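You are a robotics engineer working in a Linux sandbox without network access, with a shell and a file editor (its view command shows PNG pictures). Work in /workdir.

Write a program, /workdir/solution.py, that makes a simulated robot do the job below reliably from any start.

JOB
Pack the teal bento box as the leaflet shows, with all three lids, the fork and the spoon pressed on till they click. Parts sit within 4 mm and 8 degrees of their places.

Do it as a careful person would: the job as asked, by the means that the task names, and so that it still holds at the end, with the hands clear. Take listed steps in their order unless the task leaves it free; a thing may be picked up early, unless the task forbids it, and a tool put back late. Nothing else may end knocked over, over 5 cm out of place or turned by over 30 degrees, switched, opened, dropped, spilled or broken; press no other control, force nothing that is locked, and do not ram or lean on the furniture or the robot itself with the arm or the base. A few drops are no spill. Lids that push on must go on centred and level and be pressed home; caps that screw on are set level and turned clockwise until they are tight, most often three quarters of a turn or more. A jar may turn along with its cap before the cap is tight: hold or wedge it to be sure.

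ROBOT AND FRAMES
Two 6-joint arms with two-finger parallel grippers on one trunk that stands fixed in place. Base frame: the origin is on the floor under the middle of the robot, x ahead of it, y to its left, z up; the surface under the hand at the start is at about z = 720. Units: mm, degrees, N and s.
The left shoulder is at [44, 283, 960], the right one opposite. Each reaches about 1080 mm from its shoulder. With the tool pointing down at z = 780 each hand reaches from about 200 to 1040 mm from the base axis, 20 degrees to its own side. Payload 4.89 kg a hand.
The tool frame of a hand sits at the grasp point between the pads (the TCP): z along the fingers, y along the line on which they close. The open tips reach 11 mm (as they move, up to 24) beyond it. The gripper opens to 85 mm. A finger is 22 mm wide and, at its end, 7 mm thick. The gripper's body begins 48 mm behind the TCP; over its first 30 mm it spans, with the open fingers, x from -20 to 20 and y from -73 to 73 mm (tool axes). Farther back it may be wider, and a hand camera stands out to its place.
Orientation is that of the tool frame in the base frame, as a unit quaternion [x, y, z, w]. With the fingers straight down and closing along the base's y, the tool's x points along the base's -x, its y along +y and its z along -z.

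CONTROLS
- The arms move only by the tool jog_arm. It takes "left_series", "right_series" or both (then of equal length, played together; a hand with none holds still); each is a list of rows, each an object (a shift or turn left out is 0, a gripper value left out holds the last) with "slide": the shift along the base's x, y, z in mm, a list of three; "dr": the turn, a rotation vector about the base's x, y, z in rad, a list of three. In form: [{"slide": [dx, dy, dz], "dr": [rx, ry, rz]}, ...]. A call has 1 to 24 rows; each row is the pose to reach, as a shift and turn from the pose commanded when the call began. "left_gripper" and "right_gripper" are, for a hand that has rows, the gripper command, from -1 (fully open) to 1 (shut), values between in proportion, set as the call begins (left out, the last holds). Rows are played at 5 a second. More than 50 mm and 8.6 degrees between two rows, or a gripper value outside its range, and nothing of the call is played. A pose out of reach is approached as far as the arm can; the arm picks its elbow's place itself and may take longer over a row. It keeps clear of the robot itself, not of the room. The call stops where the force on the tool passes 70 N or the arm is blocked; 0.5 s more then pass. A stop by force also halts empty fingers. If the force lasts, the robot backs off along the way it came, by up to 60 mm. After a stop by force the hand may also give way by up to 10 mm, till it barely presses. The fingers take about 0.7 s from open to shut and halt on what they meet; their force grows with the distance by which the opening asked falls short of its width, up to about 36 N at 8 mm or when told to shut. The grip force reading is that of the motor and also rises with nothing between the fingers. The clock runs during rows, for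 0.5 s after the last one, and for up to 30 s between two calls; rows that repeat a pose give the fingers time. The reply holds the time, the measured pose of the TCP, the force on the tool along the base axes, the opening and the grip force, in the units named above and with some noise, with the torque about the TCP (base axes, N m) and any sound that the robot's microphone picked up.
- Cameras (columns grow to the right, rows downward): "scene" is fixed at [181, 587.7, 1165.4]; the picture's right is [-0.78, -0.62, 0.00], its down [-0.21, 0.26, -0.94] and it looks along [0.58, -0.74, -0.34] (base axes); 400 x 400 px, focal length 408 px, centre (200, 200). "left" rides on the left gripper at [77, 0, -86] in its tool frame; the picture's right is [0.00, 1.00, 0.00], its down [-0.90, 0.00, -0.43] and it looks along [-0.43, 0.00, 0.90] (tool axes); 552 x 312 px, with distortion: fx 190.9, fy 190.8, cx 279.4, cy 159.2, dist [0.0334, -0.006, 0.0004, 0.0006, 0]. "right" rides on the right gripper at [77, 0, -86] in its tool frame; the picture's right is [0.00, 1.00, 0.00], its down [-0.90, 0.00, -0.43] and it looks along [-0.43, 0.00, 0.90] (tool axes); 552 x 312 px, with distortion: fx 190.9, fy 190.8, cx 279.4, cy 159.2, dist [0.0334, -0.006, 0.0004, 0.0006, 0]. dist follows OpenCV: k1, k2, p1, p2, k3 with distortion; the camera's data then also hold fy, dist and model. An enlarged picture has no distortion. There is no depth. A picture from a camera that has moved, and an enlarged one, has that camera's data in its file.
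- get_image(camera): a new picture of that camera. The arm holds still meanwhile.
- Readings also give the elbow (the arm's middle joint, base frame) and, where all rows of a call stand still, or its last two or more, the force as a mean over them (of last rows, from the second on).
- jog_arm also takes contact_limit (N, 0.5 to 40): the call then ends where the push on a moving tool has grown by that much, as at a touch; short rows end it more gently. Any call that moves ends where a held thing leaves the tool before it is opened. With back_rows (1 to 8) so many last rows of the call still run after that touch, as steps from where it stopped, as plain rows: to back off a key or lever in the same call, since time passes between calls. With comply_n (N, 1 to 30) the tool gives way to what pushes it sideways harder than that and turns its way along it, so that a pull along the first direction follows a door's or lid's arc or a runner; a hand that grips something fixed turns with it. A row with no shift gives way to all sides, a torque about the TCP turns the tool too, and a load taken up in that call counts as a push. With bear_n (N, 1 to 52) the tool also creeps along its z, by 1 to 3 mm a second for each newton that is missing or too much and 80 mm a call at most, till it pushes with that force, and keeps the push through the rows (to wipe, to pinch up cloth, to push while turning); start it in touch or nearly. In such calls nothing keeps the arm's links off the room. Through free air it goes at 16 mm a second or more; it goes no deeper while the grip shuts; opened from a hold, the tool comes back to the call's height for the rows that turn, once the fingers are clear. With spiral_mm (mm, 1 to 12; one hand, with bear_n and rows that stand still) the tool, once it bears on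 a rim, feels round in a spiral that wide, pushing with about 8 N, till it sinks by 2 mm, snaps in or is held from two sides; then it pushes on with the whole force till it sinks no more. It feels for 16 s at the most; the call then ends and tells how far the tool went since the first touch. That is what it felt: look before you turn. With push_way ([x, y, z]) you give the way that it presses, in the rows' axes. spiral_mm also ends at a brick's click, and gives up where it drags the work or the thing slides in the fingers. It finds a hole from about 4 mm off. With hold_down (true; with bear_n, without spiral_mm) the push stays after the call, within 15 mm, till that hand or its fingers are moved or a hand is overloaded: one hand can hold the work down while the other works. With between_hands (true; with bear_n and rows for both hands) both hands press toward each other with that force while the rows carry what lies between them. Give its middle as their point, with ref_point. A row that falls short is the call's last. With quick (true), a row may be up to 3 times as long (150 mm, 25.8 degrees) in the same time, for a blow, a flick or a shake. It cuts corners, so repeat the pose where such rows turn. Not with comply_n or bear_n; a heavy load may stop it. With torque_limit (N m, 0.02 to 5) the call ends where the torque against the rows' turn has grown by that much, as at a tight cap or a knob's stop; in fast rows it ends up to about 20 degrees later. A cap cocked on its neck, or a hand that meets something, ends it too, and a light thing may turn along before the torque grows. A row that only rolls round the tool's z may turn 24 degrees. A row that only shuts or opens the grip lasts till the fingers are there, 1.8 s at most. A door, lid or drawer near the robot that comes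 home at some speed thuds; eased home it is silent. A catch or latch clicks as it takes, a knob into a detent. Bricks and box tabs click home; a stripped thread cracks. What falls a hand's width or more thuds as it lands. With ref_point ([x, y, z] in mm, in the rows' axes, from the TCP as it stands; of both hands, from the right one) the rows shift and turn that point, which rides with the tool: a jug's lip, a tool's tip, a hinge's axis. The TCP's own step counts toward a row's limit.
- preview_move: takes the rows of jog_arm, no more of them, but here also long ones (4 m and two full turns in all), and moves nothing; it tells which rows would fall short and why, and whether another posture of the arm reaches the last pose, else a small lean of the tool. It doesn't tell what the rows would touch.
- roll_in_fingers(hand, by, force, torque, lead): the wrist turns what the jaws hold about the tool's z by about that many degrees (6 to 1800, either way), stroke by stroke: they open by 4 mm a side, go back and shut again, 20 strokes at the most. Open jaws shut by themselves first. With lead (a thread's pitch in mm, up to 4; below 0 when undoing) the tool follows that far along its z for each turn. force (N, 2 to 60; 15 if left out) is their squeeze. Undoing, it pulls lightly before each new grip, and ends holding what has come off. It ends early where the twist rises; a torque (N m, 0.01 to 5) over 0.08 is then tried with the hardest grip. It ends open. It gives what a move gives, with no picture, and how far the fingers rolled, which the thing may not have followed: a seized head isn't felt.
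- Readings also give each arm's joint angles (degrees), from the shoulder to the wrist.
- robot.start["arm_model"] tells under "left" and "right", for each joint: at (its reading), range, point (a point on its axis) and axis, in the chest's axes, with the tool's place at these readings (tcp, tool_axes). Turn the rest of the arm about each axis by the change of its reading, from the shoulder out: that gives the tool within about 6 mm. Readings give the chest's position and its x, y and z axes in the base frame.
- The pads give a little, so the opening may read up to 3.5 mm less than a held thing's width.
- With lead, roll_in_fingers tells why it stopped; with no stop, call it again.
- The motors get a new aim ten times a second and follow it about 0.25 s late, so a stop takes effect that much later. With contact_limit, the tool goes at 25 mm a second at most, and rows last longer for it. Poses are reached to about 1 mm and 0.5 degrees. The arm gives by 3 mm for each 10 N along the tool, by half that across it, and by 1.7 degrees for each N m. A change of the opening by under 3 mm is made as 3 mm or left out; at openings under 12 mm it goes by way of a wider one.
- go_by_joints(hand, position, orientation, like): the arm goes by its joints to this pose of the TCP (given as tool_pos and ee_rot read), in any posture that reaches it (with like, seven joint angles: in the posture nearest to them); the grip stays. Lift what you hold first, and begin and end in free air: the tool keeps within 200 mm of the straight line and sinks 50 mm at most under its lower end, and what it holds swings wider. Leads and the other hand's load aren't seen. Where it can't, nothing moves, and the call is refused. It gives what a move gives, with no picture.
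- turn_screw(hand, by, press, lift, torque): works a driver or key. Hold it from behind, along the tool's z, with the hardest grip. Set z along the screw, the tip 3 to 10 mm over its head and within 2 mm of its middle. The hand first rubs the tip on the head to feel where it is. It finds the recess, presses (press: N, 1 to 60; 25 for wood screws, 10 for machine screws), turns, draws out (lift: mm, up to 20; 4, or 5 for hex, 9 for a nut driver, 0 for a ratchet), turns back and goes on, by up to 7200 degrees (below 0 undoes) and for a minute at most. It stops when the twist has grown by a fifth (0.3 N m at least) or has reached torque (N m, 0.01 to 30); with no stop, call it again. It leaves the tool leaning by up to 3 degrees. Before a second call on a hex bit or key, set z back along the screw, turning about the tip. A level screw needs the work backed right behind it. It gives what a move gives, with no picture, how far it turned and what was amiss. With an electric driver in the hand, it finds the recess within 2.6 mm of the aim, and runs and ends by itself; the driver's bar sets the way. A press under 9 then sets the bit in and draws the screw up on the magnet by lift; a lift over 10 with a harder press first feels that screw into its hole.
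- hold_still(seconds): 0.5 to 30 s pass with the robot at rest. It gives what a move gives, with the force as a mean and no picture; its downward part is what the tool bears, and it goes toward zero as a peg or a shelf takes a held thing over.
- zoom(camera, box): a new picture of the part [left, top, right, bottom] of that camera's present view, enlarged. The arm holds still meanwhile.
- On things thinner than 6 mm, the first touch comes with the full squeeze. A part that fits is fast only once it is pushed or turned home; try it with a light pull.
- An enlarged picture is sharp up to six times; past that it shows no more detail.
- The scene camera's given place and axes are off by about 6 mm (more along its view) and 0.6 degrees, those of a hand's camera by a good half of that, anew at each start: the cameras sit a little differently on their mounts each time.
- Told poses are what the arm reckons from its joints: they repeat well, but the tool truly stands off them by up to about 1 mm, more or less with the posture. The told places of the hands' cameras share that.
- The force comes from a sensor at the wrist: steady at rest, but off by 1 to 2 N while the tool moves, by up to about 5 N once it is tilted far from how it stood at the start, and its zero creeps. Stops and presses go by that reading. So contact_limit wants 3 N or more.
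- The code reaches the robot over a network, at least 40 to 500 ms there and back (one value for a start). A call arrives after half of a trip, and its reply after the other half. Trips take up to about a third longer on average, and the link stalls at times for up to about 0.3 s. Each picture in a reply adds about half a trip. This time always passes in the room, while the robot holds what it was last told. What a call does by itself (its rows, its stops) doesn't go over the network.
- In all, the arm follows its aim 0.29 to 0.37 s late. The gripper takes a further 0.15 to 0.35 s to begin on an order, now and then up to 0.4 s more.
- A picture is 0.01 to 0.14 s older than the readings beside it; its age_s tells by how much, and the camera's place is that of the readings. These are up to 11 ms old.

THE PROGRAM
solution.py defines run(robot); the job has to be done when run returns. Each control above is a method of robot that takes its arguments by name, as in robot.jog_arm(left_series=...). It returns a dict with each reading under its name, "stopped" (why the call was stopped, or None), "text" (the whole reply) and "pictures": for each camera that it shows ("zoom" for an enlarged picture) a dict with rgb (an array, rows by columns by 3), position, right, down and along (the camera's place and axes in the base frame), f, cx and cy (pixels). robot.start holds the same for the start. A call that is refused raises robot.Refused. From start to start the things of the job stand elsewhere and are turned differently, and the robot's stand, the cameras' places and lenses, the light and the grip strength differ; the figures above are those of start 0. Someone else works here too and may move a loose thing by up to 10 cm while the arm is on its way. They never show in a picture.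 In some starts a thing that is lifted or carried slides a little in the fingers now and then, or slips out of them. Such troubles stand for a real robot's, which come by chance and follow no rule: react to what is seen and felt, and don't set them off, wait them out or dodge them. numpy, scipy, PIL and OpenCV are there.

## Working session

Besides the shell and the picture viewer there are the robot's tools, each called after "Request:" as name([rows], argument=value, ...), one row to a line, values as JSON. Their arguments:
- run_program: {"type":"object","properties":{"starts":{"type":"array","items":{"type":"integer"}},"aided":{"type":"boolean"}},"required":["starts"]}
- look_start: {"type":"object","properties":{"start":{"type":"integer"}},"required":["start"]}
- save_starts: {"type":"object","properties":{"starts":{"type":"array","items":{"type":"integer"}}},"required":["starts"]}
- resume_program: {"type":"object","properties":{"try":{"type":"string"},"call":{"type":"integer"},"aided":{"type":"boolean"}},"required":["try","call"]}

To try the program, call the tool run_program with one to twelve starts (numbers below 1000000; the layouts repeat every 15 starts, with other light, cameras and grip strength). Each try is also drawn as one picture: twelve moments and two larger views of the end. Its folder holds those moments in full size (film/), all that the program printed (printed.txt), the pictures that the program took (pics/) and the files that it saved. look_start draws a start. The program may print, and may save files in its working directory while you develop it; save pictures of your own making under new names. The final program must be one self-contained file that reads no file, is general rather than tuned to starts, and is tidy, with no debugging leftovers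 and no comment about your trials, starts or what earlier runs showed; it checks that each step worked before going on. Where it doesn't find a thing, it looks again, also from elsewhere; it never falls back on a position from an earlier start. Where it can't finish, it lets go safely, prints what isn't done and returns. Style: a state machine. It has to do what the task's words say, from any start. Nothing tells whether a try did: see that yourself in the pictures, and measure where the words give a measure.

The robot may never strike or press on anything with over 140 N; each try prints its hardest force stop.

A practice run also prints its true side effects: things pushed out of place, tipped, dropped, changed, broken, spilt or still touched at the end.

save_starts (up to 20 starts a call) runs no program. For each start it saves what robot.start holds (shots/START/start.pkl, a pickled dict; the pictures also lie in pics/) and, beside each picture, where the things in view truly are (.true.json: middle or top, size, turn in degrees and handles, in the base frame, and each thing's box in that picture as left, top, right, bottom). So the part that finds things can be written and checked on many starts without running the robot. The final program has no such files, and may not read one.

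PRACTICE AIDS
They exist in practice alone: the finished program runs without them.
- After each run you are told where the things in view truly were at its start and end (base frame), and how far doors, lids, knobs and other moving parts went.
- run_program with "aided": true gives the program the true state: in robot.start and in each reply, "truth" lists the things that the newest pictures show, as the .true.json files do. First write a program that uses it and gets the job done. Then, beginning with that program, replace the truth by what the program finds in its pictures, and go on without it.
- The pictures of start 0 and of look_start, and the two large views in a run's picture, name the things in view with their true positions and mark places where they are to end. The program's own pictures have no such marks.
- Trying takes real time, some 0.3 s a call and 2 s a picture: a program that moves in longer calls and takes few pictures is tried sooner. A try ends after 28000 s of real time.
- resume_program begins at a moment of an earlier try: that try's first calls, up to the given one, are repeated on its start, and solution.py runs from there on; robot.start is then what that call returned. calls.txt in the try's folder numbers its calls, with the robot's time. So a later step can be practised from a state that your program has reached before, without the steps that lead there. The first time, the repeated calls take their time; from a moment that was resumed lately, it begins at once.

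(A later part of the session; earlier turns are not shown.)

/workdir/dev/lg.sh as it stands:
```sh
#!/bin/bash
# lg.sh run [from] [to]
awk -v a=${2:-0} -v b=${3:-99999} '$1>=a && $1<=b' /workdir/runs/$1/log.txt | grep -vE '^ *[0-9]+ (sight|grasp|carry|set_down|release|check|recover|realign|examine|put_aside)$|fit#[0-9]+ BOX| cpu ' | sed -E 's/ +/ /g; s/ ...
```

```bash
cd /workdir; cat src/g_find.py
```

```text
# ---------------------------------------------------------------------------------------------
# Finding the box and the parts
# ---------------------------------------------------------------------------------------------

def find_box(view):
    """The box's pose from one picture, or None."""
    teal = ((view.mask("teal") > 0.5) & (view.clear > 0)).astype(np.uint8)
    count, labels, stats, _ = cv2.connectedComponentsWithStats(teal)
    for label in 1 + np.argsort(-stats[1:count, cv2.CC_STAT_AREA])[:3]:
        points = view.on_level(np.argwhere(labels == label)[:, ::-1], BOARD_Z + RIM / 2)
        middle, _, angle = cv2.minAreaRect(points[:, :2].astype(np.float32))
        starts = [shift(*middle, BOARD_Z) @ turn("z", (about + 90) % 180 - 90) for about in (angle, angle + 90)]
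        best = max((fit(BOX, start, [view], (30, 30, 8, 0, 0, 10), 25) for start in starts), key=lambda one: one.match)
        if best.match > 0.55 and best.shown > 0.6:
            return shift(z=BOARD_Z - best.pose[2, 3]) @ best.pose
    return None


def calibrate(views, box):
    """Fits the camera's mount and the box's pose to pictures of the box and the hand's own pads."""
    def errors(values):
        for view in views + pad_views:
            view.set_mount(values[:7])
        pose = nudged(box, values[7:])
        return np.concatenate([edge_errors(edges, pose, view) for edges, view in zip(on_box, views)]
                              + [edge_errors(edges, view.tool, view) for edges, view in zip(on_pads, pad_views)])

    spread = np.array([4, 4, 4, 0.01, 0.01, 0.01, 0.004, 15, 15, 0.3, 1e-6, 1e-6, 0.03])
    values, pad_views = np.zeros(13), [copy(view) for view in views]
    for reach in (12, 9, 6, 4, 3, 2, 1.5, 1.2):
        on_box, on_pads = [], []
        for view, pad_view in zip(views, pad_views):
            bodies = finger_bodies(view.width)
            for one, hiding, margin in ((view, bodies, reach / 2), (pad_view, bodies[2:], 1.0)):
                one.set_mount(values[:7])
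                one.clear = np.ones_like(one.clear)
                for body in hiding:
                    one.hide(apply(one.tool, body), margin)
            on_box.append(find_edges(BOX, nudged(box, values[7:]), view, reach))
            on_pads.append(find_edges(Outline(DARK, bodies[:2], shade=1), view.tool, pad_view, reach * 0.7))
        values = solve(errors, values, spread, reach / 2)
    seen = sum(edges["seen"] for edges in on_box + on_pads)
    return values[:7], Fit(nudged(box, values[7:]), np.sum(np.abs(errors(values)) < 0.8) / max(seen, 1), 1.0)


def plainest(*fits):
    """The first of the fits that matches about as well as any."""
    best = max(one.match for one in fits)
    return next(one for one in fits if one.match >= best - 0.05 - 0.3 * (1 - best))


def levelled(kind, pose, levels=()):
    """The pose, turned level about the thing's middle and set down on the nearest of the levels."""
    frame = resting_frame(kind, pose)[1]
    middle = apply(inverse(frame) @ pose, kind.middle)
    flat = shift(*apply(pose, kind.middle)) @ turn("z", heading(frame)) @ shift(*-middle)
    flat[2, 3] = min(levels, key=lambda level: abs(level - flat[2, 3]), default=flat[2, 3])
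    return flat @ inverse(frame) @ pose


def measure(kind, pose, views, terrain, levels, reach=8.0):
    """Fits a thing near the pose: flat on one of the levels, unless it plainly lies otherwise."""
    def fit_from(start, reach, rise, tilt):
        return fit(kind.outline, start, views, (reach, reach, rise, tilt, tilt, 10), reach, terrain)

    level = fit_from(levelled(kind, pose), reach, 4, 0)
    free = max(fit_from(level.pose, 2.4, 3, 10), fit_from(pose, 3, 3, 10), fit_from(pose, reach, reach, 10),
               key=lambda one: one.match)
    level = max(level, fit_from(levelled(kind, free.pose), 2.4, 3, 0), key=lambda one: one.match)
    possible = [one for one in (level, free) if apply(one.pose, kind.points)[:, 2].min() > min(levels) - 2.5]
    return plainest(fit_from(levelled(kind, level.pose, levels), 2.4, 0, 0), *possible)


def measure_held(kind, held, width, view, others):
    """Fits a thing between the pads, where it may have slid or even swung; poses are in the tool frame."""
    def fit_within(spread, reach):
        return fit(kind.outline, view.tool @ held @ shape, [view], spread, reach, axes=view.tool[:3, :3])

    view = without_lookalikes(view, kind, others)
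    squash = min((view.width + 1.2) / width, 1) if kind.give else 1
    shape = pose_of(rotation=held[:3, :3].T @ np.diag([1, squash, 1]) @ held[:3, :3])
    shape = shift(*kind.middle) @ shape @ shift(*-kind.middle)
    slides = [fit_within((3, 0.1, 3, 0, 0, 0), reach) for reach in (6, 12)]
    slid = plainest(fit_within((0.5, 0.1, 0.2, 0, 0, 0), 2), *(one for one in slides if one.match > 0.7))
    swung = plainest(*(fit_within((size, 0.3, size, 1, 2.5 * size, 1), reach) for size, reach in ((4, 4), (6, 9), (10, 18))))
    swing = math.degrees(np.linalg.norm(turn_between(slid.pose, swung.pose)))
    best = swung if swung.match > max(slid.match + 0.05 + 0.015 * min(swing, 16), 0.7) else slid
    return Fit(inverse(view.tool) @ best.pose @ np.linalg.inv(shape), best.match, best.shown)


def colour_share(kind, pose, views, terrain):
    """The share of the thing's visible inside that has its colours, in the view that shows most of them."""
    points = apply(pose, kind.filling)
    shares = [0.0]
    for view in views:
        pixels = view.project(points)
        seen = (view.sample(view.clear, pixels) > 0.99) & terrain.shows(points, view.eye)
        if seen.mean() > 0.3:
            shares.append(float(view.sample(view.mask(*kind.outline.colours), pixels)[seen].mean()))
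    return max(shares)


def believable(kind, found, views, terrain):
    """Whether a fit's outline lies on edges; a patchy one will do if the colour is right throughout."""
    return found.match >= max(0.35, 0.78 - 0.6 * colour_share(kind, found.pose, views, terrain))


def still_there(thing, views, terrain):
    """False if the views plainly show that the thing is no longer where it was."""
    points = apply(thing.pose, thing.kind.skin)
    if np.mean(terrain.height(points) > points[:, 2]) > 0.7:
        return True
    found = fit(thing.kind.outline, thing.pose, views, (2, 2, 0, 0, 0, 2), 3, terrain)
    return found.shown < 0.25 or (distance(found.pose, thing.pose) < 3 and believable(thing.kind, found, views, terrain))


def apart(box, other):
    """How far the box's corners lie apart in two poses."""
    return np.linalg.norm(apply(box, OPEN_BOX.points) - apply(other, OPEN_BOX.points), axis=1).max()


def measure_box(box, views):
    """The pose of the open box, if the views show that it has been pushed; else the given pose."""
    found = fit(BOX, box, views, (8, 8, 0, 0, 0, 4), 8)
    if found.match < 0.6:
        others = [fit(BOX, start, views, (8, 8, 0, 0, 0, 4), 8) for start in map(find_box, views) if start is not None]
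        found = max([found] + others, key=lambda one: one.match)
    pose = max((found.pose @ turn("z", about) for about in (0, 180)), key=lambda pose: pose[:3, 0] @ box[:3, 0])
    return pose if found.match > 0.55 and apart(pose, box) > 1.5 else box


def without_lookalikes(view, kind, things, streaked=False):
    """The view, with the things that have the kind's colours marked as hiding what they cover.

    If asked, so are those that are only `streaked` with them, save where a solid patch of the colours shows.
    """
    masked, colours = copy(view), view.mask(*kind.outline.colours)
    masked.clear = view.clear.copy()
    for thing in things:
        pixels = view.project(apply(thing.pose, thing.kind.skin))
        similar = thing.kind is kind or view.sample(colours - 0.4, pixels) @ view.sample(view.clear, pixels) > 0
        if (similar or streaked and (kind, thing.kind) == (PICK, WRAP)) and view.depth(thing.middle) > thing.kind.radius + 20:
            before = masked.clear.copy()
            for body in thing.bodies():
                masked.hide(body, 1.5)
            if not similar:
                size = math.ceil(6 * view.focal / view.depth(thing.middle))
                patches = cv2.morphologyEx((colours > 0.5).astype(np.uint8), cv2.MORPH_OPEN, np.ones((size, size)))
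                masked.clear = np.where(widened(patches, size // 2), before, masked.clear)
    return masked


class Likeness:
    """Rates many poses of a thing at once by how its colours fill the views around a spot."""

    WAYS = circle(1, 0, 12)[:, :2]

    def __init__(self, kind, spot, views, terrain):
        self.kind, self.corner = kind, spot[:2] - (kind.radius + 90)
        ticks = np.arange(0, 2 * kind.radius + 180, 1.5)
        cells = block(ticks + self.corner[0], ticks + self.corner[1], (0,))
        self.heights = terrain.height(cells).reshape(len(ticks), -1).astype(np.float32)
        self.sights = [sight for sight in (self.sight(view, spot) for view in views) if sight]

    def ground(self, points):
        cells = np.clip(np.round((points[..., :2] - self.corner) / 1.5).astype(int), 0, len(self.heights) - 1)
        return self.heights[cells[..., 0], cells[..., 1]]

    def sight(self, view, spot):
        """What a view tells: the thing's blob, the distance from it, and down to what height each pixel sees."""
        scale = view.focal / view.depth(spot)
        blob = ((view.mask(*self.kind.outline.colours) > 0.5) & (view.clear > 0)).astype(np.uint8)
        blob = cv2.morphologyEx(blob, cv2.MORPH_OPEN, np.ones((3, 3)))
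        _, labels, stats, middles = cv2.connectedComponentsWithStats(cv2.morphologyEx(blob, cv2.MORPH_CLOSE, np.ones((5, 5))))
        areas = stats[:, cv2.CC_STAT_AREA] / scale ** 2
        areas *= np.linalg.norm(middles - view.project(spot), axis=1) / scale < self.kind.radius + 30
        areas[0] = 0
        if areas.max() < 25:
            return None
        blob = (areas > 0.2 * areas.max())[labels]
        outside = cv2.distanceTransform((~blob & (view.clear > 0)).astype(np.uint8), cv2.DIST_L2, 3) / scale
        pixels = np.argwhere(np.ones_like(blob[::3, ::3]))[:, ::-1] * 3
        floor = np.full(len(pixels), TABLE_Z - 20, np.float32)
        for z in np.arange(self.heights.min(), min(self.heights.max(), BOARD_Z + 90), 1.5):
            floor[self.ground(view.on_level(pixels, z)) >= z - 0.1] = z
        floor = cv2.resize(floor.reshape(blob[::3, ::3].shape), None, fx=3, fy=3, interpolation=cv2.INTER_NEAREST)
        inside = np.argwhere(blob)[:, ::-1]
        return view, scale, outside, floor, (inside @ self.WAYS.T).max(axis=0), inside.mean(axis=0)

    def middle(self):
        """The point nearest to the rays through the middles of the blobs."""
        matrix, target = 1e-4 * np.eye(3), np.zeros(3)
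        for view, *_, pixel in self.sights:
            point = view.on_level(pixel, BOARD_Z + 20)[0]
            off_ray = np.eye(3) - 0.98 * np.outer(*[unit(point - view.eye)] * 2)
            matrix, target = matrix + off_ray, target + (off_ray + 1e-4 * np.eye(3) / len(self.sights)) @ point
        return np.linalg.solve(matrix, target)

    def misfit(self, poses):
        """Roughly in mm: how far the thing sticks out of the blobs, falls short of them, sinks in or floats."""
        points = self.kind.skin @ np.swapaxes(poses[:, :3, :3], 1, 2) + poses[:, None, :3, 3]
        heights = points[..., 2] - self.ground(points)
        total = np.zeros(len(poses))
        for view, scale, outside, floor, reach, _ in self.sights:
            pixels = view.project(points)
            seen = points[..., 2] > view.sample(floor, pixels) - 4
            total += 3 * np.mean(np.where(seen, np.minimum(view.sample(outside, pixels), 12), 0.2), axis=1)
            total += np.mean(np.clip((reach - (pixels @ self.WAYS.T).max(axis=1)) / scale, 0, 12), axis=1)
        sunk, floating = np.clip(-heights - 4, 0, 6).mean(axis=1), np.clip(heights.min(axis=1) - 2, 0, 15)
        return total / len(self.sights) + 2 * sunk + 0.15 * floating

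    def best_poses(self, count):
        """Lets a crowd of poses creep toward a better fit; returns the best that differ from each other."""
        def strewn(poses, mm, degrees):
            turns = Rotation.from_rotvec(random.normal(0, math.radians(degrees), (len(poses), 3))).as_matrix()
            moved = poses.copy()
            moved[:, :3, :3] = turns @ poses[:, :3, :3]
            moved[:, :3, 3] += (poses - moved)[:, :3, :3] @ self.kind.middle + random.normal(0, mm, (len(poses), 3))
            return moved

        random = np.random.default_rng(0)
        crowd = strewn(np.repeat(shift(*(self.middle() - self.kind.middle))[None], 4000, axis=0), 3, 360)
        crowd = crowd[np.argsort(self.misfit(crowd))[:60]]
        for size in np.geomspace(7, 0.4, 16):
            brood = np.stack([crowd] + [strewn(crowd, size, min(2.2 * size, 70 * size / self.kind.radius)) for _ in range(24)])
            misfits = self.misfit(brood.reshape(-1, 4, 4)).reshape(brood.shape[:2])
            crowd = brood[misfits.argmin(axis=0), np.arange(len(crowd))]
        best = []
        for pose in crowd[np.argsort(misfits.min(axis=0))]:
            gaps = [cdist(apply(pose, self.kind.skin), apply(other, self.kind.skin)).min(axis=1).mean() for other in best]
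            if len(best) < count and min(gaps, default=np.inf) > 0.14 * self.kind.radius:
                best.append(pose)
        return best


def wrong_way_up(kind, pose, views):
    """Whether the views belie a pot lid's pose: its top is plain, while its underside has a rim."""
    if kind is not POT_LID or abs(pose[2, 2]) < 0.4:
        return False
    upright = pose[2, 2] > 0
    rings = apply(pose, [circle(radius, 9.5 * upright) for radius in (21.5, 22.5, 23.5, 24.5, 25.3)])
    values = np.hstack([view.sample(view.hsv[..., 2], view.project(rings)) for view in views])
    return upright == (np.median(np.ptp(values, axis=0) / (values.max(axis=0) + 0.01)) > 0.15)


def search_pose(kind, spot, views, terrain, levels, hints=()):
    """The fit of a thing that lies at one of the hinted poses, or else anyhow near the spot; or None."""
    likeness = Likeness(kind, spot, views, terrain)
    if not likeness.sights:
        return None
    hinted = [measure(kind, hint, views, terrain, [hint[2, 3]], 4.0) for hint in hints]
    hinted = [one for one in hinted if one.match > 0.4 and colour_share(kind, one.pose, views, terrain) > 0.8]
    flips = [UPRIGHT, OVERTURNED] + [turn("z", 180), turn("y", 180)] * (kind is BIG_LID)
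    starts = [kind.turned(pose, flip) for pose in likeness.best_poses(4) for flip in flips
              if not (kind.reversible or kind is BIG_LID) or (pose @ flip)[2, 2] >= 0]
    fits = [measure(kind, start, views, terrain, levels, 4.0) for start in starts]
    misfits = likeness.misfit(np.array([one.pose for one in fits]))
    scores = [one.match for one in hinted] + [one.match - misfit / 8 + 0.02 * one.pose[2, 2] for one, misfit in zip(fits, misfits)]
    scores -= 0.6 * np.array([wrong_way_up(kind, one.pose, views) for one in hinted + fits])
    return (hinted + fits)[np.argmax(scores)] if max(scores) > 0.15 else None


CELL = 2.0


def footprint(bodies, shape, origin):
    """The cells that the bodies cover, seen from above, in a map that begins at `origin`."""
    cells = np.zeros(shape, np.uint8)
    for body in bodies:
        corners = np.round(16 * (body[:, :2] - origin)[:, ::-1] / CELL).astype(np.int32)
        cv2.fillConvexPoly(cells, cv2.convexHull(corners), 1, shift=4)
    return cells


def widened(cells, margin):
    return cv2.dilate(cells, np.ones((2 * margin + 1,) * 2, np.uint8))


@cache
def stencils(kind):
    """The poses in which a thing is laid out about the origin, each with a filter that answers to it."""
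    half = math.ceil(kind.radius / CELL) + 5
    found = []
    for about in range(0, 360, 15) if kind is PICK else range(0, min(360 // len(kind.turns), 180), 6):
        pose = turn("z", about) @ kind.rests[0].pose
        inside = footprint([apply(pose, body) for body in kind.outline.bodies], (2 * half + 1,) * 2, -half * CELL)
        ring = widened(inside, 4) - inside
        found.append((pose, (inside / inside.sum() - 0.6 * ring / ring.sum()).astype(np.float32)))
    return found


class TableMap:
    """The table seen from above, put together from several views."""

    def __init__(self, views, board, box, things):
        self.views, self.board, self.things = views, board, list(things)
        self.terrain = Terrain(board, box, things)
        xs, ys = np.arange(-280, 260, CELL), np.arange(-480, 480, CELL)
        cells = block(xs, ys, (0,)).reshape(len(xs), len(ys), 3)
        self.origin = cells[0, 0, :2].copy()
        self.leaflet = (cells[..., 0] > 160) & (np.abs(cells[..., 1]) < 270)
        self.ground = apply(board, cells)
        heights = self.terrain.height(self.ground).astype(np.float32)
        self.ground[..., 2] = cv2.medianBlur(cv2.morphologyEx(heights, cv2.MORPH_OPEN, np.ones((8, 8))), 3)

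    def count(self, kind):
        return sum(thing.kind is kind for thing in self.things)

    def cells_of(self, bodies):
        return footprint([apply(inverse(self.board), body) for body in bodies], self.leaflet.shape, self.origin)

    def colour(self, views, colours, height):
        """How much of the colours lies at that height over each cell, known things and the leaflet aside."""
        total, weight = 0.0, 0.01
        for view in views:
            pixels = view.project(self.ground + height * UP)
            clear = view.sample(view.clear, pixels)
            total, weight = total + clear * view.sample(view.mask(*colours), pixels), weight + clear
        colour = total / weight * ~self.leaflet
        for thing in self.things:
            cells = self.cells_of(thing.bodies())
            if np.sum(colour * cells) > 0.2 * cells.sum():
                colour *= 1 - widened(cells, 2)
        return colour

    def likely_poses(self, kind, count):
        poses, filters = zip(*stencils(kind))
        colour = self.colour(self.views, kind.colours, apply(poses[0], kind.outline.bodies[0])[:, 2].mean())
        scores = np.array([cv2.filter2D(colour, -1, one, borderType=cv2.BORDER_CONSTANT) for one in filters])
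        best, found = scores.max(axis=0), []
        while len(found) < count and best.max() > 0.15:
            cell = np.unravel_index(np.argmax(best), best.shape)
            rest = poses[np.argmax(scores[:, cell[0], cell[1]])]
            found.append(pose_of(self.ground[cell], self.board[:3, :3]) @ rest)
            best[widened(self.cells_of([apply(found[-1], kind.points)]), 6) > 0] = 0
        return found

    def confirm(self, kind, pose):
        """The best fit of a thing at the pose, either way round; None unless outline and colour agree."""
        views = [view for view in self.views
                 if view.sample(view.clear, view.project(apply(pose, kind.filling))).mean() > 0.3]
        if not views:
            return None
        middle = shift(*apply(pose, kind.middle))
        lopsided = len(kind.turns) == 1 or kind is PICK
        starts = [middle @ turn("z", about) @ inverse(middle) @ pose for about in (0, 180)[:1 + lopsided]]
        best = max((fit(kind.outline, start, views, (8, 8, 5, 6, 6, 8), 8, self.terrain) for start in starts),
                   key=lambda one: one.match)
        return best if best.match > 0.45 and colour_share(kind, best.pose, views, self.terrain) > 0.65 else None

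    def find(self, kind, count):
        """Adds up to `count` things of the kind, lying as they are laid out, to the known things."""
        fits = [self.confirm(kind, pose) for pose in self.likely_poses(kind, count + 2)]
        for one in sorted(filter(None, fits), key=lambda one: -one.match):
            thing = Thing(kind, one.pose, afar=True)
            if count and all(np.linalg.norm(thing.middle - other.middle) > 12 for other in self.things):
                self.things.append(thing)
                count -= 1

    def guess(self, kind, blanks):
        """Adds a vague thing where most of the kind's colour is left, away from the spots that proved blank.

        Tells whether there is such a place.
        """
        views, guesses = [without_lookalikes(view, kind, self.things, True) for view in self.views], []
        for height in (3, 15, 30):
            colour = self.colour(views, kind.outline.colours, height)
            colour = cv2.GaussianBlur(colour, (0, 0), min(kind.radius / 3, 12) / CELL)
            for blank in blanks:
                colour *= np.linalg.norm(self.ground - blank, axis=2) > 35
            cell = np.unravel_index(np.argmax(colour), colour.shape)
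            guesses.append((colour[cell], self.ground[cell] + height * UP))
        share, spot = max(guesses, key=lambda guess: guess[0])
        if share > 0.04:
            self.things.append(Thing(kind, shift(*(spot - kind.middle)), vague=True))
        return share > 0.04
```

```bash
cd /workdir; W=190 dev/lg.sh 028_start209 84 215 | head -90
```

```text
 84 fit#8 CARROT_CUP [29, 30, 31, 32] m 0.95 sh 0.90 [796.1 216. 729.5] lean 2.1 d [1.1 -1.3 -0.] rot [-0. -0. -5.1]
 84 fit#9 PEPPER_POT [29, 30, 31, 32] m 0.94 sh 1.00 [876.7 216.2 728.4] lean 0.4 d [1.3 -1.3 -0.] rot [-0. -0. 3.6]
 84 fit#10 PICK [29, 30, 31, 32] m 0.51 sh 0.86 [904.8 23.1 731.6] lean 91.4 d [3.6 -2. 0.] rot [0. -0. -1.1]
 84 search#0 [29, 30, 31, 32] m 0.70 fit#14
 84 examined divider judge [805.7 139. 746.6] lean 4 TRUE green box divider [806.0, 138.0, 747.0] 7 -89.0
 84 judged divider [155.4 -4.5 4.4] False -> choose
 84 inspect
 92 box [0. 0. 0.] rot [0. -0. -0.]
 92 undone ['right divider', 'left divider', 'pepper pot']
 92 judged divider [155.4 -4.5 4.4] False -> choose
 92 make_room
 92 ===== right divider try 3 L cost 30.7 w 3 room 0.4 tilt 9 8 [805.7 139. 746.6]
 92 -> grasp divider
 95 l cl6 [761.6 136.9 773.5] F [0. 0.2 0.7] w 14.4 0.1 
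 96 l [761.6 136.7 773.7] F [-0.1 -0.3 1.2] w 6.1 41.9 
 97 l [761.6 136.6 773.7] F [0.2 0.4 0.2] w 14.1 0.1 
 97 !! Blocked('the fingers did not get hold of the divider')
 99 -> survey divider
 99 survey
 118 found [('divide', 954, -167, 805)]
 126 search#1 [45, 46, 47, 48] None
 126 examined divider survey [953.5 -166.9 804.6] lean 0 TRUE green bento lid [829.0, -260.0, 746.0] 0 -90.0
 126 survey
 144 found [('divide', 951, -149, 804)]
 153 search#2 [57, 58, 59, 60] None
 153 examined divider survey [951.5 -150.9 804.6] lean 0 TRUE green bento lid [829.0, -260.0, 746.0] 0 -90.0
 153 survey
 171 found [('divide', 806, 141, 744)]
 179 fit#69 CARROT_CUP [69, 70, 71, 72] m 0.89 sh 1.00 [795.9 216. 729.5] lean 2.1 d [-0.1 0.1 -0.] rot [-0. 0. 1.8]
 179 fit#70 PEPPER_POT [69, 70, 71, 72] m 0.97 sh 0.83 [876.7 216.3 728.4] lean 0.4 d [-0. 0. -0.] rot [0. -0. 2.8]
 179 search#3 [69, 70, 71, 72] m 0.61 fit#76
 179 examined divider judge [805.5 140.3 747.] lean 0 TRUE green box divider [806.0, 139.0, 747.0] 0 -90.0
 179 judged divider [155.3 -4. 0.1] False -> choose
 179 inspect
 187 box [-0.8 3.3 -0.] rot [0. -0. -0.3]
 187 undone ['right divider', 'left divider', 'pepper pot']
 187 judged divider [153.4 -4. 0.1] False -> choose
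 187 make_room
 187 ===== right divider try 7 L cost 9.0 w 3 room 2.0 tilt 0 0 [805.5 140.3 747.]
 187 -> grasp divider
 189 l [805.6 140.5 813.] F [-0.1 0.4 0.4] w 14.1 0.0 
 190 l cl6 [805.6 140. 771.5] F [0.3 0.6 0.7] w 14.1 0.0 
 191 l [805.6 140.1 771.7] F [0.4 1.2 0.4] w 5.5 41.6 
 194 fit#81 measure_held [77] m 0 0 0 *100 100 98 sh 0.39 [795.9 -13. 789.4] lean 0.4 d [0.4 0.3 -0.1] rot [-0.6 -0.3 -1.]
 197 l cl6 [795.7 -13.6 815.6] F [-0.1 0.5 -1.1] w 5.5 41.5 
 199 l cl8 [796.2 -13.9 772.6] F [-0.6 2.5 2.6] w 7.6 41.7 row 23 : 
 200 l [795.7 -13.5 771.7] F [0.2 0.4 0.4] w 20.3 0.2 
 201 l [795.6 -13.2 816.9] F [0.3 0.5 0.] w 20.3 0.2 
 201 left at [0.6 -1.7 -3.2] rot [-1.9 -0.5 -0.1]
 205 fit#89 measure [78, 79] m 36 33 0 39 37 *20 sh 0.85 [796.7 0.4 733.] lean 0.0 d [0. 14.9 3.2] rot [1.9 0.5 0.4]
 205 believable divider False m 0.20 share 1.00
 213 search#4 [80, 81, 82, 83] None
 213 examined divider survey [796.5 -13.9 747.8] lean 2 TRUE green box divider [796.0, 5.0, 730.0] 90 -91.0
 213 survey
```

View /workdir/runs/028_start209/film.png

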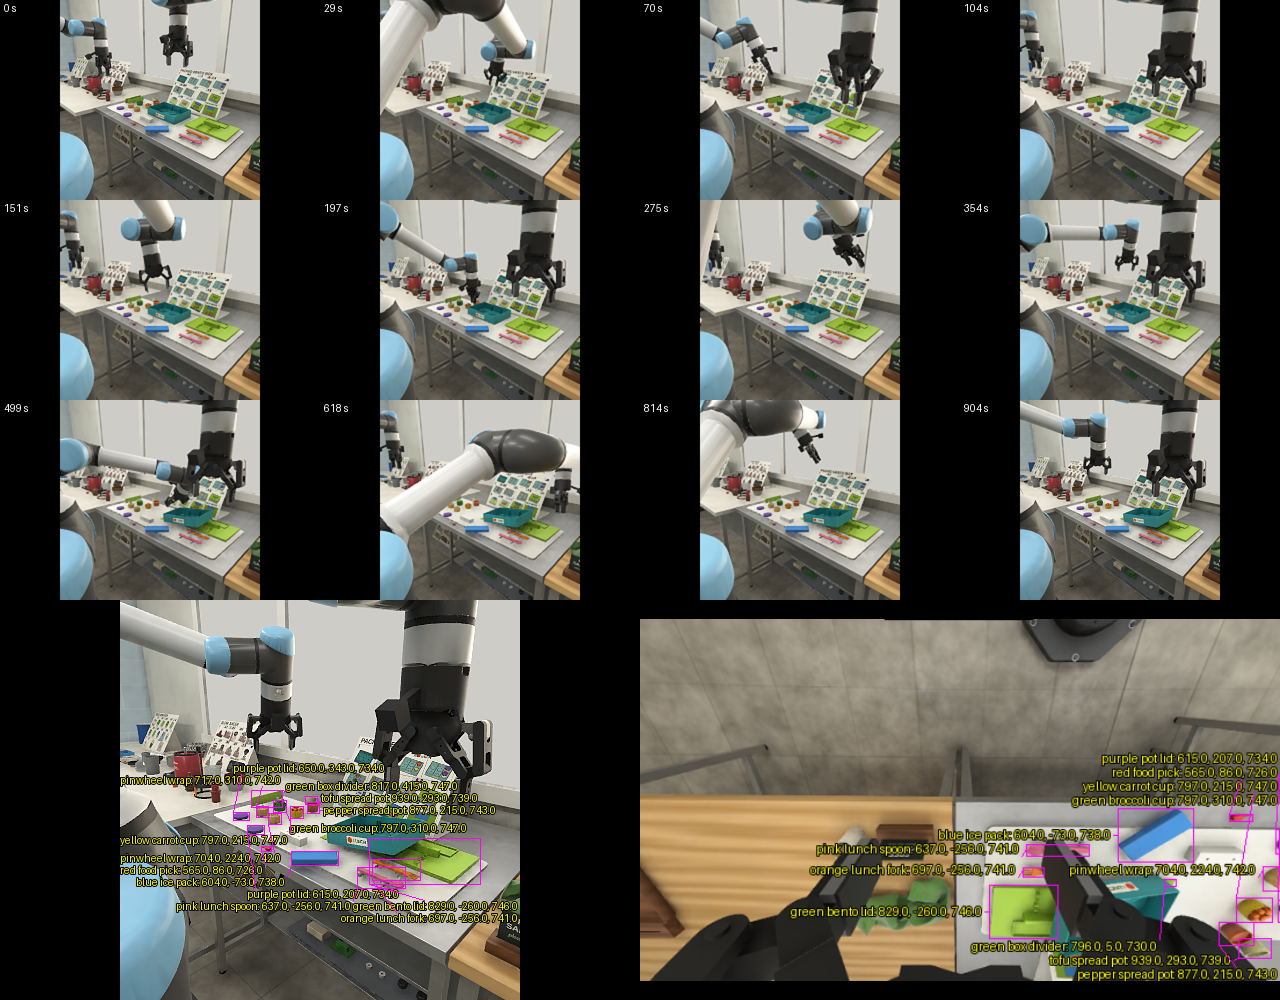

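```bash
cd /workdir; cat src/b_robot.py; grep -hE "^ *[0-9]+ [lr] \[.*w +[0-9]\.[0-9] +[1-9][0-9]" runs/028_start2*/log.txt | sed -E 's/.* w +([0-9.]+) .*/\1/' | sort -n | uniq -c | tr '\n' ';' | tr -s ' '
```

```text
# ---------------------------------------------------------------------------------------------
# The robot's build
# ---------------------------------------------------------------------------------------------

SHOULDER = np.array([60.0, 420.0, 960.0])
ARM_LENGTH, WRIST_OFFSET, WRIST_LINK, TOOL_LENGTH = 817.0, 134.0, 100.0, 241.7
ROLL_LIMIT = 166.0
FULLY_OPEN = 85.0
DOWN = turn("y", 180)
CAMERA = shift(77, 0, -86) @ turn("z", 90) @ turn("x", -25.5)


def wrist_of(side, positions, axes):
    """The wrist's middle, its link's direction, its sideways direction and the reach to spare."""
    shoulder = SHOULDER * (1, side, 1)
    wrist = positions - TOOL_LENGTH * axes
    x, y, _ = np.moveaxis(wrist - shoulder, -1, 0)
    swing = np.arctan2(y, x) + side * np.arcsin(np.minimum(WRIST_OFFSET / np.hypot(x, y), 1))
    across = side * np.stack([-np.sin(swing), np.cos(swing), 0 * swing], axis=-1)
    link = side * unit(np.cross(axes, across))
    span = np.linalg.norm(wrist - WRIST_LINK * link + WRIST_OFFSET * across - shoulder, axis=-1)
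    return wrist, link, across, ARM_LENGTH - span


def spare_reach(side, poses):
    return wrist_of(side, poses[..., :3, 3], poses[..., :3, 2])[3]


def roll_of(side, poses):
    """The angle of the last joint."""
    link = wrist_of(side, poses[..., :3, 3], poses[..., :3, 2])[1]
    back = -poses[..., :3, 0]
    return np.degrees(np.arctan2(np.sum(back * np.cross(link, poses[..., :3, 2]), -1), np.sum(back * link, -1)))


def with_roll(side, position, axis, roll):
    link = wrist_of(side, position, axis)[1]
    x = -link * math.cos(math.radians(roll)) - np.cross(link, axis) * math.sin(math.radians(roll))
    return pose_of(position, np.column_stack([x, np.cross(axis, x), axis]))


def straight_path(side, start, end, step=40.0):
    """Rows along a straight line; the last joint turns the way that its range allows."""
    rolls = roll_of(side, start), roll_of(side, end)
    length = distance(start, end)
    angle = angle_between(start[:3, 2], end[:3, 2]) + abs(rolls[1] - rolls[0]) + length / 8
    count = max(1, math.ceil(length / step), math.ceil(angle / 8))
    rows = []
    for share in np.arange(1, count + 1) / count:
        mixed = start + share * (end - start)
        rows.append(with_roll(side, mixed[:3, 3], unit(mixed[:3, 2]), rolls[0] + share * (rolls[1] - rolls[0])))
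    return rows


def jaw_opening(width):
    """The nearest opening that the jaws set exactly."""
    return min(max(width, 14.0), FULLY_OPEN) if width else 0.0


def tip_of(width):
    """How far the fingertips reach beyond the TCP at this opening."""
    return 23.8 - 53.5 * (1 - math.sqrt(1 - ((width / 2 - 5) / 57.15) ** 2))


def pad_face(width):
    """The outline (x, z) of a pad, as it is seen."""
    arc = np.linspace(0, math.pi / 2, 5)
    corner = np.column_stack([6.4 + 4.6 * np.cos(arc), tip_of(width) - 4.6 + 4.6 * np.sin(arc)])
    half = np.vstack([[11, tip_of(width) - 37.5], corner])
    return np.vstack([half, half[::-1] * (-1, 1)])


def finger_bodies(width):
    """The two pads, then their backings, then the knuckles."""
    tip, inner = tip_of(width), width / 2 + 0.2
    pad = np.array([(x, y, z) for x, z in pad_face(width) for y in (inner, inner + 6.7)])
    backing = block((-7.5, 7.5), (inner + 6.7, inner + 13), (tip - 45, tip - 6.5))
    knuckle = block((-19, 19), (inner, inner + 32), (tip - 65, tip - 40))
    return [body * (1, side, 1) for body in (pad, backing, knuckle) for side in (1, -1)]


@cache
def gripper_balls(width):
    """Balls (x, y, z, radius) that make up the gripper and its camera, in the tool frame."""
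    tip, inner = tip_of(width), width / 2 + 0.2
    layers = (inner, inner + 3.3, inner + 6.7)
    pad = np.vstack([block((-11, 11), layers, np.linspace(tip - 37, tip, 10)), block(np.linspace(-8, 8, 6), layers, (tip,))])
    backing = np.vstack([block((-7.5, 7.5), (inner + 13,), np.arange(tip - 42, tip - 7, 4)),
                         block(np.linspace(-7.5, 7.5, 6), (inner + 10, inner + 13), (tip - 6.5,))])
    knuckle = np.vstack([block(np.linspace(-14, 14, 5), (inner + 7.5,), (tip - 44.5, tip - 54)),
                         block((-8, 0, 8), (inner + 17,), (tip - 48,)), block((-9, 0, 9), (inner + 26.5,), (tip - 50, tip - 59))])
    groups = [(np.vstack([pad, backing]) * (1, side, 1), 0) for side in (1, -1)]
    groups += [(knuckle * (1, side, 1), 5.6) for side in (1, -1)]
    linkage = shell((-11, 11), (-52 - width / 8.5, 52 + width / 8.5), (-72, -58), 16)
    groups += [(linkage, 11), (shell((-49, -40), (-16, 16), (-117, -95), 16), 11),
               (shell((70, 90), (-14, 14), (-112, -95), 15), 12), (block((0,), (0,), range(-220, -120, 19)), 44)]
    return np.vstack([np.insert(points, 3, radius, axis=1) for points, radius in groups])


def robot_balls(side, poses, width):
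    """The balls of the gripper and the wrist in the base frame, for each of many tool poses."""
    balls = np.repeat(gripper_balls(round(width, 1))[None], len(poses), axis=0)
    balls[..., :3] = balls[..., :3] @ np.swapaxes(poses[:, :3, :3], 1, 2) + poses[:, None, :3, 3]
    wrist, link, across, _ = wrist_of(side, poses[:, :3, 3], poses[:, :3, 2])
    joints = [wrist + 20 * link] + [wrist - WRIST_LINK * link + out * across for out in (0, 70, 140)]
    return np.concatenate([balls, np.insert(np.stack(joints, axis=1), 3, 58, axis=2)], axis=1)
```

```bash
cd /workdir; grep -nE "=====|!!|INJECT|PUSH|SLIDE|examined| box " runs/028_start222/log.txt | cut -c1-170 | head -50; echo; grep -nE "=====|!!|INJECT|PUSH|SLIDE|examined| box " runs/028_start223/log.txt | cut -c1-170 | tail -32
```

```text
9:  45 ===== right divider try 1 L cost 2.6   w 3 room 12.9 tilt 2 0 [821.3 332.3 748. ]
16:  53   INJECT divider f 0.47 [810.  172.4 806.2] box [  9.1 201.4  77.1]
17:  54   !! Blocked('injected: the held thing left the tool')
29:  83   examined divider judge [806.6 108.3 729.7] lean 96 TRUE green box divider [806.0, 108.0, 730.0] 90 -92.0
32:  91   box [-0.1 -0.   0. ] rot [ 0.  0. -0.]
34:  91 ===== right divider try 3 L cost 2.5   w 3 room 14.0 tilt 1 0 [821.5 367.1 747.4]
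45: 106   !! Blocked('the divider did not enter its seat')
49: 119   box [ 1.9 -2.5  0. ] rot [ 0.  -0.  -4.5]
55: 126   !! Blocked('the divider did not enter its seat')
59: 139   box [ 0.8 -8.6  0. ] rot [ 0.  -0.  -6.6]
65: 146   !! Blocked('the divider did not enter its seat')
69: 159   box [ -0.8 -13.    0. ] rot [ 0.  -0.  -8.3]
75: 166   !! Blocked('the divider did not enter its seat')
79: 179   box [ -2.2 -18.9   0. ] rot [  0.   -0.  -10.4]
84: 184   !! Blocked('the divider met something on its way down')
88: 197   box [  0.1 -16.7   0. ] rot [ 0.  -0.  -9.5]
94: 204   !! Blocked('the divider met something on its way down')
98: 217   box [ 23.4 -18.    0. ] rot [ 0. -0. -5.]
103: 222   !! Blocked('the divider met something on its way down')
107: 235   box [ 28.  -25.2   0. ] rot [ 0.  -0.  -6.1]
112: 240   !! Blocked('the divider met something on its way down')
122: 271   examined divider judge [820.5 -88.5 772.6] lean 18 TRUE green box divider [821.0, -89.0, 773.0] 18 -105.0
125: 279   box [ 31. -32.   0.] rot [ 0. -0. -8.]
128: 279 ===== right divider try 5 R cost 2.9   w 3 room 14.0 tilt 10 8 [820.5 -88.5 772.6]
145: 305   box [ 31. -32.   0.] rot [ 0. -0. -8.]
148: 305 ===== left divider try 1 R cost 2.5 staged  w 47.5 room 14.0 tilt 1 0 [727.1 151.9 748. ]
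168: 332   box [ 31. -32.   0.] rot [ 0. -0. -8.]
171: 334 ===== left divider try 2 L cost 2.5 staged  w 47 room 14.0 tilt 1 0 [878.1 165.7 743.1]
192: 361   box [ 31. -32.   0.] rot [ 0. -0. -8.]
195: 361   PUSH divider L cost inf way [ 5.9 22.2  0. ] from [804.9 107.4 729.7] tilt 29
203: 376   examined divider judge [809.1 117.8 730.6] lean 90 TRUE green box divider [808.0, 117.0, 730.0] 90 24.0
206: 386   box [ 31. -32.   0.] rot [ 0. -0. -8.]
209: 388 ===== left divider try 4 L cost 12.3  PASS w3 w 36 room 10.4 tilt 8 44 [809.1 117.8 730.6]
214: 392   INJECT divider f 0.09 [808.8 117.5 817.2] box [-45.  174.1  88.1]
215: 393   !! Blocked('injected: the held thing left the tool')
223: 422   examined divider judge [784.2 118.7 730.6] lean 90 TRUE green box divider [783.0, 118.0, 730.0] 90 23.0
226: 432   box [ 31. -32.   0.] rot [ 0. -0. -8.]
229: 432 ===== left divider try 6 R cost 12.5  PASS w3 w 36 room 8.7 tilt 16 44 [782.4 117.7 730.6]
253: 468   box [ 31. -32.   0.] rot [ 0. -0. -8.]
255: 468 ===== pepper pot try 1 R cost 4.7   w 47 room 14.0 tilt 0 0 [ 677.4 -196.8  743.3]
274: 495   box [ 31. -32.   0.] rot [ 0. -0. -8.]
276: 497 ===== tofu pot try 1 L cost 6.5   w 47 room 14.0 tilt 8 8 [913.  242.1 743. ]
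295: 524   box [ 31. -32.   0.] rot [ 0. -0. -8.]
297: 524 ===== pepper pot's lid try 1 R cost 10.0   w 53.6 room 14.0 tilt 17 8 [591.1 135.6 731.8]
304: 533   INJECT pot lid f 0.31 [663.   58.  799.4] box [-179.7   96.3   70.2]
305: 534   !! Blocked('injected: the held thing left the tool')
312: 564   examined pot lid judge [670.1  54.2 747.2] lean 33 TRUE purple pot lid [669.0, 54.0, 748.0] 33 56.0
315: 574   box [ 30.5 -33.    0. ] rot [ 0.  -0.  -7.7]
317: 574 ===== pepper pot's lid try 3 R cost 12.4   w 53.6 room 14.0 tilt 25 8 [668.6  52.8 747.2]
341: 606   box [ 31.5 -32.    0. ] rot [ 0.  -0.  -7.8]

365: 550   INJECT broccoli cup f 0.61 [773.  -21.8 805.9] box [-23.4 108.5  76.8]
366: 551   !! Blocked('injected: the held thing left the tool')
375: 581   examined broccoli cup judge [ 758.6 -120.2  751. ] lean 0 TRUE green broccoli cup [759.0, -125.0, 756.0] 83 -154.0
378: 589   box [-0.  0. -0.] rot [ 0. -0. -0.]
382: 589   PUSH broccoli cup L cost inf way [-22.2  -6.    0. ] from [ 758.6 -120.2  751. ] tilt 20
390: 604   examined broccoli cup judge [ 753.8 -129.2  756.3] lean 82 TRUE green broccoli cup [754.0, -129.0, 756.0] 82 -141.0
393: 612   box [-0.  0. -0.] rot [ 0. -0. -0.]
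397: 612   PUSH broccoli cup R cost 3.8 way [16.2 16.3  0. ] from [ 753.8 -129.2  756.3] tilt 8
405: 625   examined broccoli cup survey [ 763.5 -119.5  756.3] lean 82 TRUE green broccoli cup [754.0, -129.0, 756.0] 82 -141.0
411: 653   examined broccoli cup judge [ 754.2 -128.5  757.4] lean 82 TRUE green broccoli cup [754.0, -129.0, 756.0] 82 -141.0
414: 661   box [-0.  0. -0.] rot [ 0. -0. -0.]
418: 661   PUSH broccoli cup R cost 5.7 way [19.9 11.6  0. ] from [ 754.2 -128.5  757.4] tilt 29
426: 674   examined broccoli cup survey [ 765.8 -121.8  757.4] lean 82 TRUE green broccoli cup [754.0, -129.0, 756.0] 82 -141.0
432: 700   examined broccoli cup survey [ 753.7 -127.9  753.1] lean 4 TRUE green broccoli cup [754.0, -129.0, 756.0] 82 -141.0
438: 728   examined broccoli cup judge [ 754.4 -129.4  756.2] lean 83 TRUE green broccoli cup [754.0, -129.0, 756.0] 82 -141.0
441: 736   box [-0.  0. -0.] rot [ 0. -0. -0.]
445: 736   PUSH broccoli cup R cost 3.8 way [16.2 16.3  0. ] from [ 754.4 -129.4  756.2] tilt 8
453: 749   examined broccoli cup survey [ 763.9 -119.7  756.2] lean 83 TRUE green broccoli cup [754.0, -129.0, 756.0] 82 -141.0
459: 777   examined broccoli cup judge [ 754.3 -129.3  757. ] lean 83 TRUE green broccoli cup [754.0, -129.0, 756.0] 82 -141.0
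462: 785   box [-0.  0. -0.] rot [ 0. -0. -0.]
466: 785   PUSH broccoli cup R cost 6.3 way [19.9 11.6  0. ] from [ 754.3 -129.3  757. ] tilt 8
474: 798   examined broccoli cup judge [ 753.9 -129.1  756.7] lean 83 TRUE green broccoli cup [754.0, -129.0, 756.0] 82 -141.0
477: 806   box [-0.  0. -0.] rot [ 0. -0. -0.]
481: 806   PUSH broccoli cup R cost 3.8 way [16.2 16.3  0. ] from [ 753.9 -129.1  756.7] tilt 8
489: 819   examined broccoli cup judge [ 754.1 -129.   757. ] lean 82 TRUE green broccoli cup [754.0, -129.0, 756.0] 82 -141.0
492: 827   box [-0.  0. -0.] rot [ 0. -0. -0.]
496: 827   PUSH broccoli cup L cost 3.9 way [16.2 16.3  0. ] from [ 754.1 -129.   757. ] tilt 29
504: 842   examined broccoli cup judge [ 754.6 -128.4  757. ] lean 82 TRUE green broccoli cup [755.0, -129.0, 756.0] 82 -140.0
507: 850   box [-0.  0. -0.] rot [ 0. -0. -0.]
511: 850   PUSH broccoli cup R cost 3.8 way [22.2 -5.9  0. ] from [ 754.6 -128.4  757. ] tilt 8
519: 863   examined broccoli cup survey [ 761.5 -130.2  757. ] lean 82 TRUE green broccoli cup [769.0, -129.0, 756.0] 82 -140.0
525: 891   examined broccoli cup survey [ 768.5 -124.6  751.2] lean 4 TRUE green broccoli cup [769.0, -129.0, 756.0] 82 -140.0
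```

```bash
cd /workdir; W=200 dev/lg.sh 028_start222 91 126; grep -hE "^ *[0-9]+ [lr] " runs/028_start2*/log.txt | sed -E 's/.* w +([0-9.]+) +([0-9.]+).*/\1 \2/' | awk '$1<8 && $1>0.8 && $2>5 {print $1}' | sort -n | uniq -c | tr '\n' ';' | tr -s ' '; cat dev/lib.py | head -60
```

```text
 91 box [-0.1 -0. 0.] rot [0. 0. -0.]
 91 undone ['right divider', 'left divider', 'pepper pot']
 91 ===== right divider try 3 L cost 2.5 w 3 room 14.0 tilt 1 0 [821.5 367.1 747.4]
 96 fit#35 measure [37, 38] m 99 84 84 84 100 *100 sh 0.78 [817.2 366.4 729.1] lean 0.0 d [-4.3 -1. -0.2] rot [-1. -0.1 0.]
 98 l cl6 [816.7 366.8 771.9] F [1. 0.2 0.] w 22.1 0.0 
 99 l [816.7 366.7 771.9] F [0.9 -0.6 0.2] w 2.6 33.9 
 101 fit#36 measure_held [39] m *98 94 90 100 100 100 sh 0.36 [797.7 -66.1 790.1] lean 0.3 d [-0.2 0.1 1.5] rot [-0. 0. -0.]
 104 l cl6 [798. -66.5 815.3] F [0.1 -1. -0.5] w 2.6 33.7 
 106 l cl8 [798.3 -65.4 810.9] F [-0.8 0.2 1.6] w 3.3 33.3 row 6 : 
 106 !! Blocked('the divider did not enter its seat')
 108 -> realign divider
 119 box [1.9 -2.5 0.] rot [0. -0. -4.5]
 121 fit#45 measure_held [44] m 98 98 *96 98 98 98 sh 0.36 [797.3 -68.9 789.5] lean 0.2 d [-0.1 0.1 0.] rot [-0. 0. -0.]
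 124 l cl6 [796.9 -68.2 814.5] F [1. -0.8 -0.6] w 2.6 33.8 
 126 l cl8 [797.2 -68.7 808.4] F [1.2 0.1 -0.1] w 2.6 33.9 row 7 : 
 126 !! Blocked('the divider did not enter its seat')
import pickle,sys,numpy as np,cv2
np.set_printoptions(precision=2,suppress=True,linewidth=160)
import glob
for _f in sorted(glob.glob('/workdir/src/[a-y]_*.py')): exec(compile(open(_f).read(),_f,'exec'))
def load(run): return pickle.load(open(f'/workdir/runs/{run}/pics.pkl','rb'))
def draw(view,outline,pose,reach=2,s=1):
    im=(np.clip(view.rgb,0,1)*255).astype('u1')[...,::-1].copy()
    im[view.clear<1]=im[view.clear<1]//2+np.array([60,0,60],'u1')
    im=cv2.resize(im,None,fx=s,fy=s)
    sp,_,_=outline_points(outline,pose,view)
    for u in view.project(apply(pose,sp)): cv2.circle(im,tuple(int(round((a+.5)*s-.5)) for a in u),0,(255,255,255),1+(s>1))
    e=find_edges(outline,pose,view,reach)
    for u in e['pixels']: cv2.circle(im,tuple(int(round((a+.5)*s-.5)) for a in u),0,(0,0,0),1)
    return im
def grid(ims,n,out='/tmp/m.png'):
    H=max(i.shape[0] for i in ims);W=max(i.shape[1] for i in ims)
    o=np.zeros((H*((len(ims)+n-1)//n),W*n,3),np.uint8)
    for k,i in enumerate(ims): o[k//n*H:k//n*H+i.shape[0],k%n*W:k%n*W+i.shape[1]]=i
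    cv2.imwrite(out,o)
def mortho(view,pose,xr,yr,s=4,grid=10):
    import ortho
    p=dict(position=view.eye,right=view.pose[:3,0],down=view.pose[:3,1],along=view.pose[:3,2],f=view.focal,cx=view.centre[0]+.5,cy=view.centre[1]+.5,rgb=(np.clip(view.rgb,0,1)*255).astype('u1'))
    return ortho.ortho(p,pose[:3,3],pose[:3,0],pose[:3,1],xr,yr,s,grid)
def shapefit(mk,shape0,sspread,pose0,pspread,views,mount=None,reaches=(10,6,3,1.5,1,1),mspread=None):
    """fit shape params + pose (+ mount); outline points are re-linearised via the shape's numeric derivative"""
    ns=len(shape0); x=np.r_[np.zeros(6),shape0,mount if mount is not None else []]
    prior=np.r_[np.zeros(6),shape0,np.zeros(6) if mount is not None else []]
    sp=np.r_[pspread,sspread,([4,4,4,.01,.01,.01] if mspread is None else mspread) if mount is not None else []]
    for reach in reaches:
        if mount is not None:
            for v in views: v.set_mount(x[-6:])
        o=mk(*x[6:6+ns]); pose=nudged(pose0,x[:6])
        E=[find_edges(o,pose,v,reach) for v in views]
        V0=np.vstack(list(o.bodies)+list(o.loops)); D=[]
        for k in range(ns):
            y=x[6:6+ns].copy(); y[k]+=1e-3; o2=mk(*y); D.append((np.vstack(list(o2.bodies)+list(o2.loops))-V0)/1e-3)
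        DE=[]
        for e in E:
            d=np.linalg.norm(e['spots'][:,None]-V0,axis=2)
            # on a segment between two vertices: find the pair
            W=np.zeros_like(d)
            for i in range(len(d)):
                c=np.argsort(d[i])[:min(len(V0),250)]; a=c[0]
                u=V0[c]-V0[a]; L=np.linalg.norm(u,axis=1)+1e-9; t=np.clip(u@(e['spots'][i]-V0[a])/L**2,0,1)
                r=np.linalg.norm(V0[a]+t[:,None]*u-e['spots'][i],axis=1); j=np.argmin(r)
                W[i,a]+=1-t[j]; W[i,c[j]]+=t[j]
            DE.append(np.array([W@dk for dk in D]).reshape(ns,len(d),3))
        x0=x.copy()
        def err(x):
            out=[]
            for v,e,de in zip(views,E,DE):
                if mount is not None: v.set_mount(x[-6:])
                e2=dict(e); e2['spots']=e['spots']+np.tensordot(x[6:6+ns]-x0[6:6+ns],de,1)
                out.append(edge_errors(e2,nudged(pose0,x[:6]),v))
            return np.concatenate(out)
        x=solve(err,x,sp,reach/2,prior)
    r=err(x)
    return nudged(pose0,x[:6]),x[6:6+ns],x[6+ns:],(np.median(abs(r)),len(r),sum(e['seen'] for e in E))
M0=np.r_[-1.05,-0.05,-4.3,np.radians([.125,-.37,-.18]),0.0005]
def mkview(p,h='right',m=M0,white=np.ones(3)):
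```

```bash
cd /workdir; W=200 dev/lg.sh 028_start223 589 626; grep -nE "=====|!!|INJECT|PUSH|SLIDE|examined| box " runs/028_start222/log.txt | cut -c1-170 | tail -14
```

```text
 589 box [-0. 0. -0.] rot [0. -0. -0.]
 589 undone ['broccoli cup', 'back wrap', 'front wrap']
 589 judged broccoli cup [10.3 0. 0.] False -> choose
 589 make_room
 589 PUSH broccoli cup L cost inf way [-22.2 -6. 0.] from [758.6 -120.2 751.] tilt 20
 589 -> push broccoli cup
 589 push
 592 l cl6 [793.3 -111. 764.3] F [-0.4 -0.5 -0.8] w 0.0 20.7 
 593 l cl8 [784.3 -112.8 764.6] F [-0.6 -0.2 -0.9] w 0.0 21.4 row 8 : 
 604 search#7 [193, 194, 195, 196] m 0.70 fit#512
 604 examined broccoli cup judge [753.8 -129.2 756.3] lean 82 TRUE green broccoli cup [754.0, -129.0, 756.0] 82 -141.0
 604 judged broccoli cup [5.9 5.4 82.4] False -> choose
 604 inspect
 612 box [-0. 0. -0.] rot [0. -0. -0.]
 612 undone ['broccoli cup', 'back wrap', 'front wrap']
 612 judged broccoli cup [5.9 5.4 82.4] False -> choose
 612 make_room
 612 PUSH broccoli cup R cost 3.8 way [16.2 16.3 0.] from [753.8 -129.2 756.3] tilt 8
 612 -> push broccoli cup
 612 push
 614 r cl6 [714.4 -158.5 802.1] F [-0.4 0.1 -0.7] w 0.0 16.6 row 8 : 
 615 r cl8 [730.2 -142.2 802.1] F [-0.2 0. -1.5] w 0.0 21.4 
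 625 search#8 [201, 202, 203, 204] None
 625 examined broccoli cup survey [763.5 -119.5 756.3] lean 82 TRUE green broccoli cup [754.0, -129.0, 756.0] 82 -141.0
 625 survey
636:1033   !! Blocked('injected: the held thing left the tool')
643:1062   examined fork judge [785.5 -51.  792.7] lean 91 TRUE orange lunch fork [785.0, -52.0, 792.0] 90 -91.0
647:1070   box [ 0.  -1.8  0. ] rot [ 0.   0.  -0.6]
651:1070   PUSH fork L cost inf way [-69.6 -18.4   0. ] from [785.5 -51.  792.7] tilt 8
658:1084   examined fork judge [740.  -64.  792.1] lean 110 TRUE orange lunch fork [740.0, -64.0, 792.0] 109 -109.0
662:1094   box [-35.5 -19.1   0. ] rot [  0.    0.  -15.6]
671:1120   examined fork judge [740.1 -64.  792.6] lean 111 TRUE orange lunch fork [740.0, -64.0, 792.0] 109 -109.0
674:1120   PUSH fork R cost inf way [11.5 19.9  0. ] from [740.1 -64.  792.6] tilt 8
681:1133   examined fork judge [745.8 -58.2 792. ] lean 91 TRUE orange lunch fork [746.0, -58.0, 792.0] 90 -107.0
685:1141   box [-35.5 -19.    0. ] rot [  0.   -0.  -15.5]
694:1170   examined fork judge [745.6 -58.2 792.1] lean 90 TRUE orange lunch fork [746.0, -58.0, 792.0] 90 -107.0
697:1170   PUSH fork L cost inf way [-16.3  16.2   0. ] from [745.6 -58.2 792.1] tilt 8
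704:1185   examined fork judge [743.5 -56.2 792.1] lean 90 TRUE orange lunch fork [744.0, -56.0, 792.0] 90 -110.0
708:1193   box [-35.5 -18.9   0. ] rot [  0.   -0.  -15.6]
```

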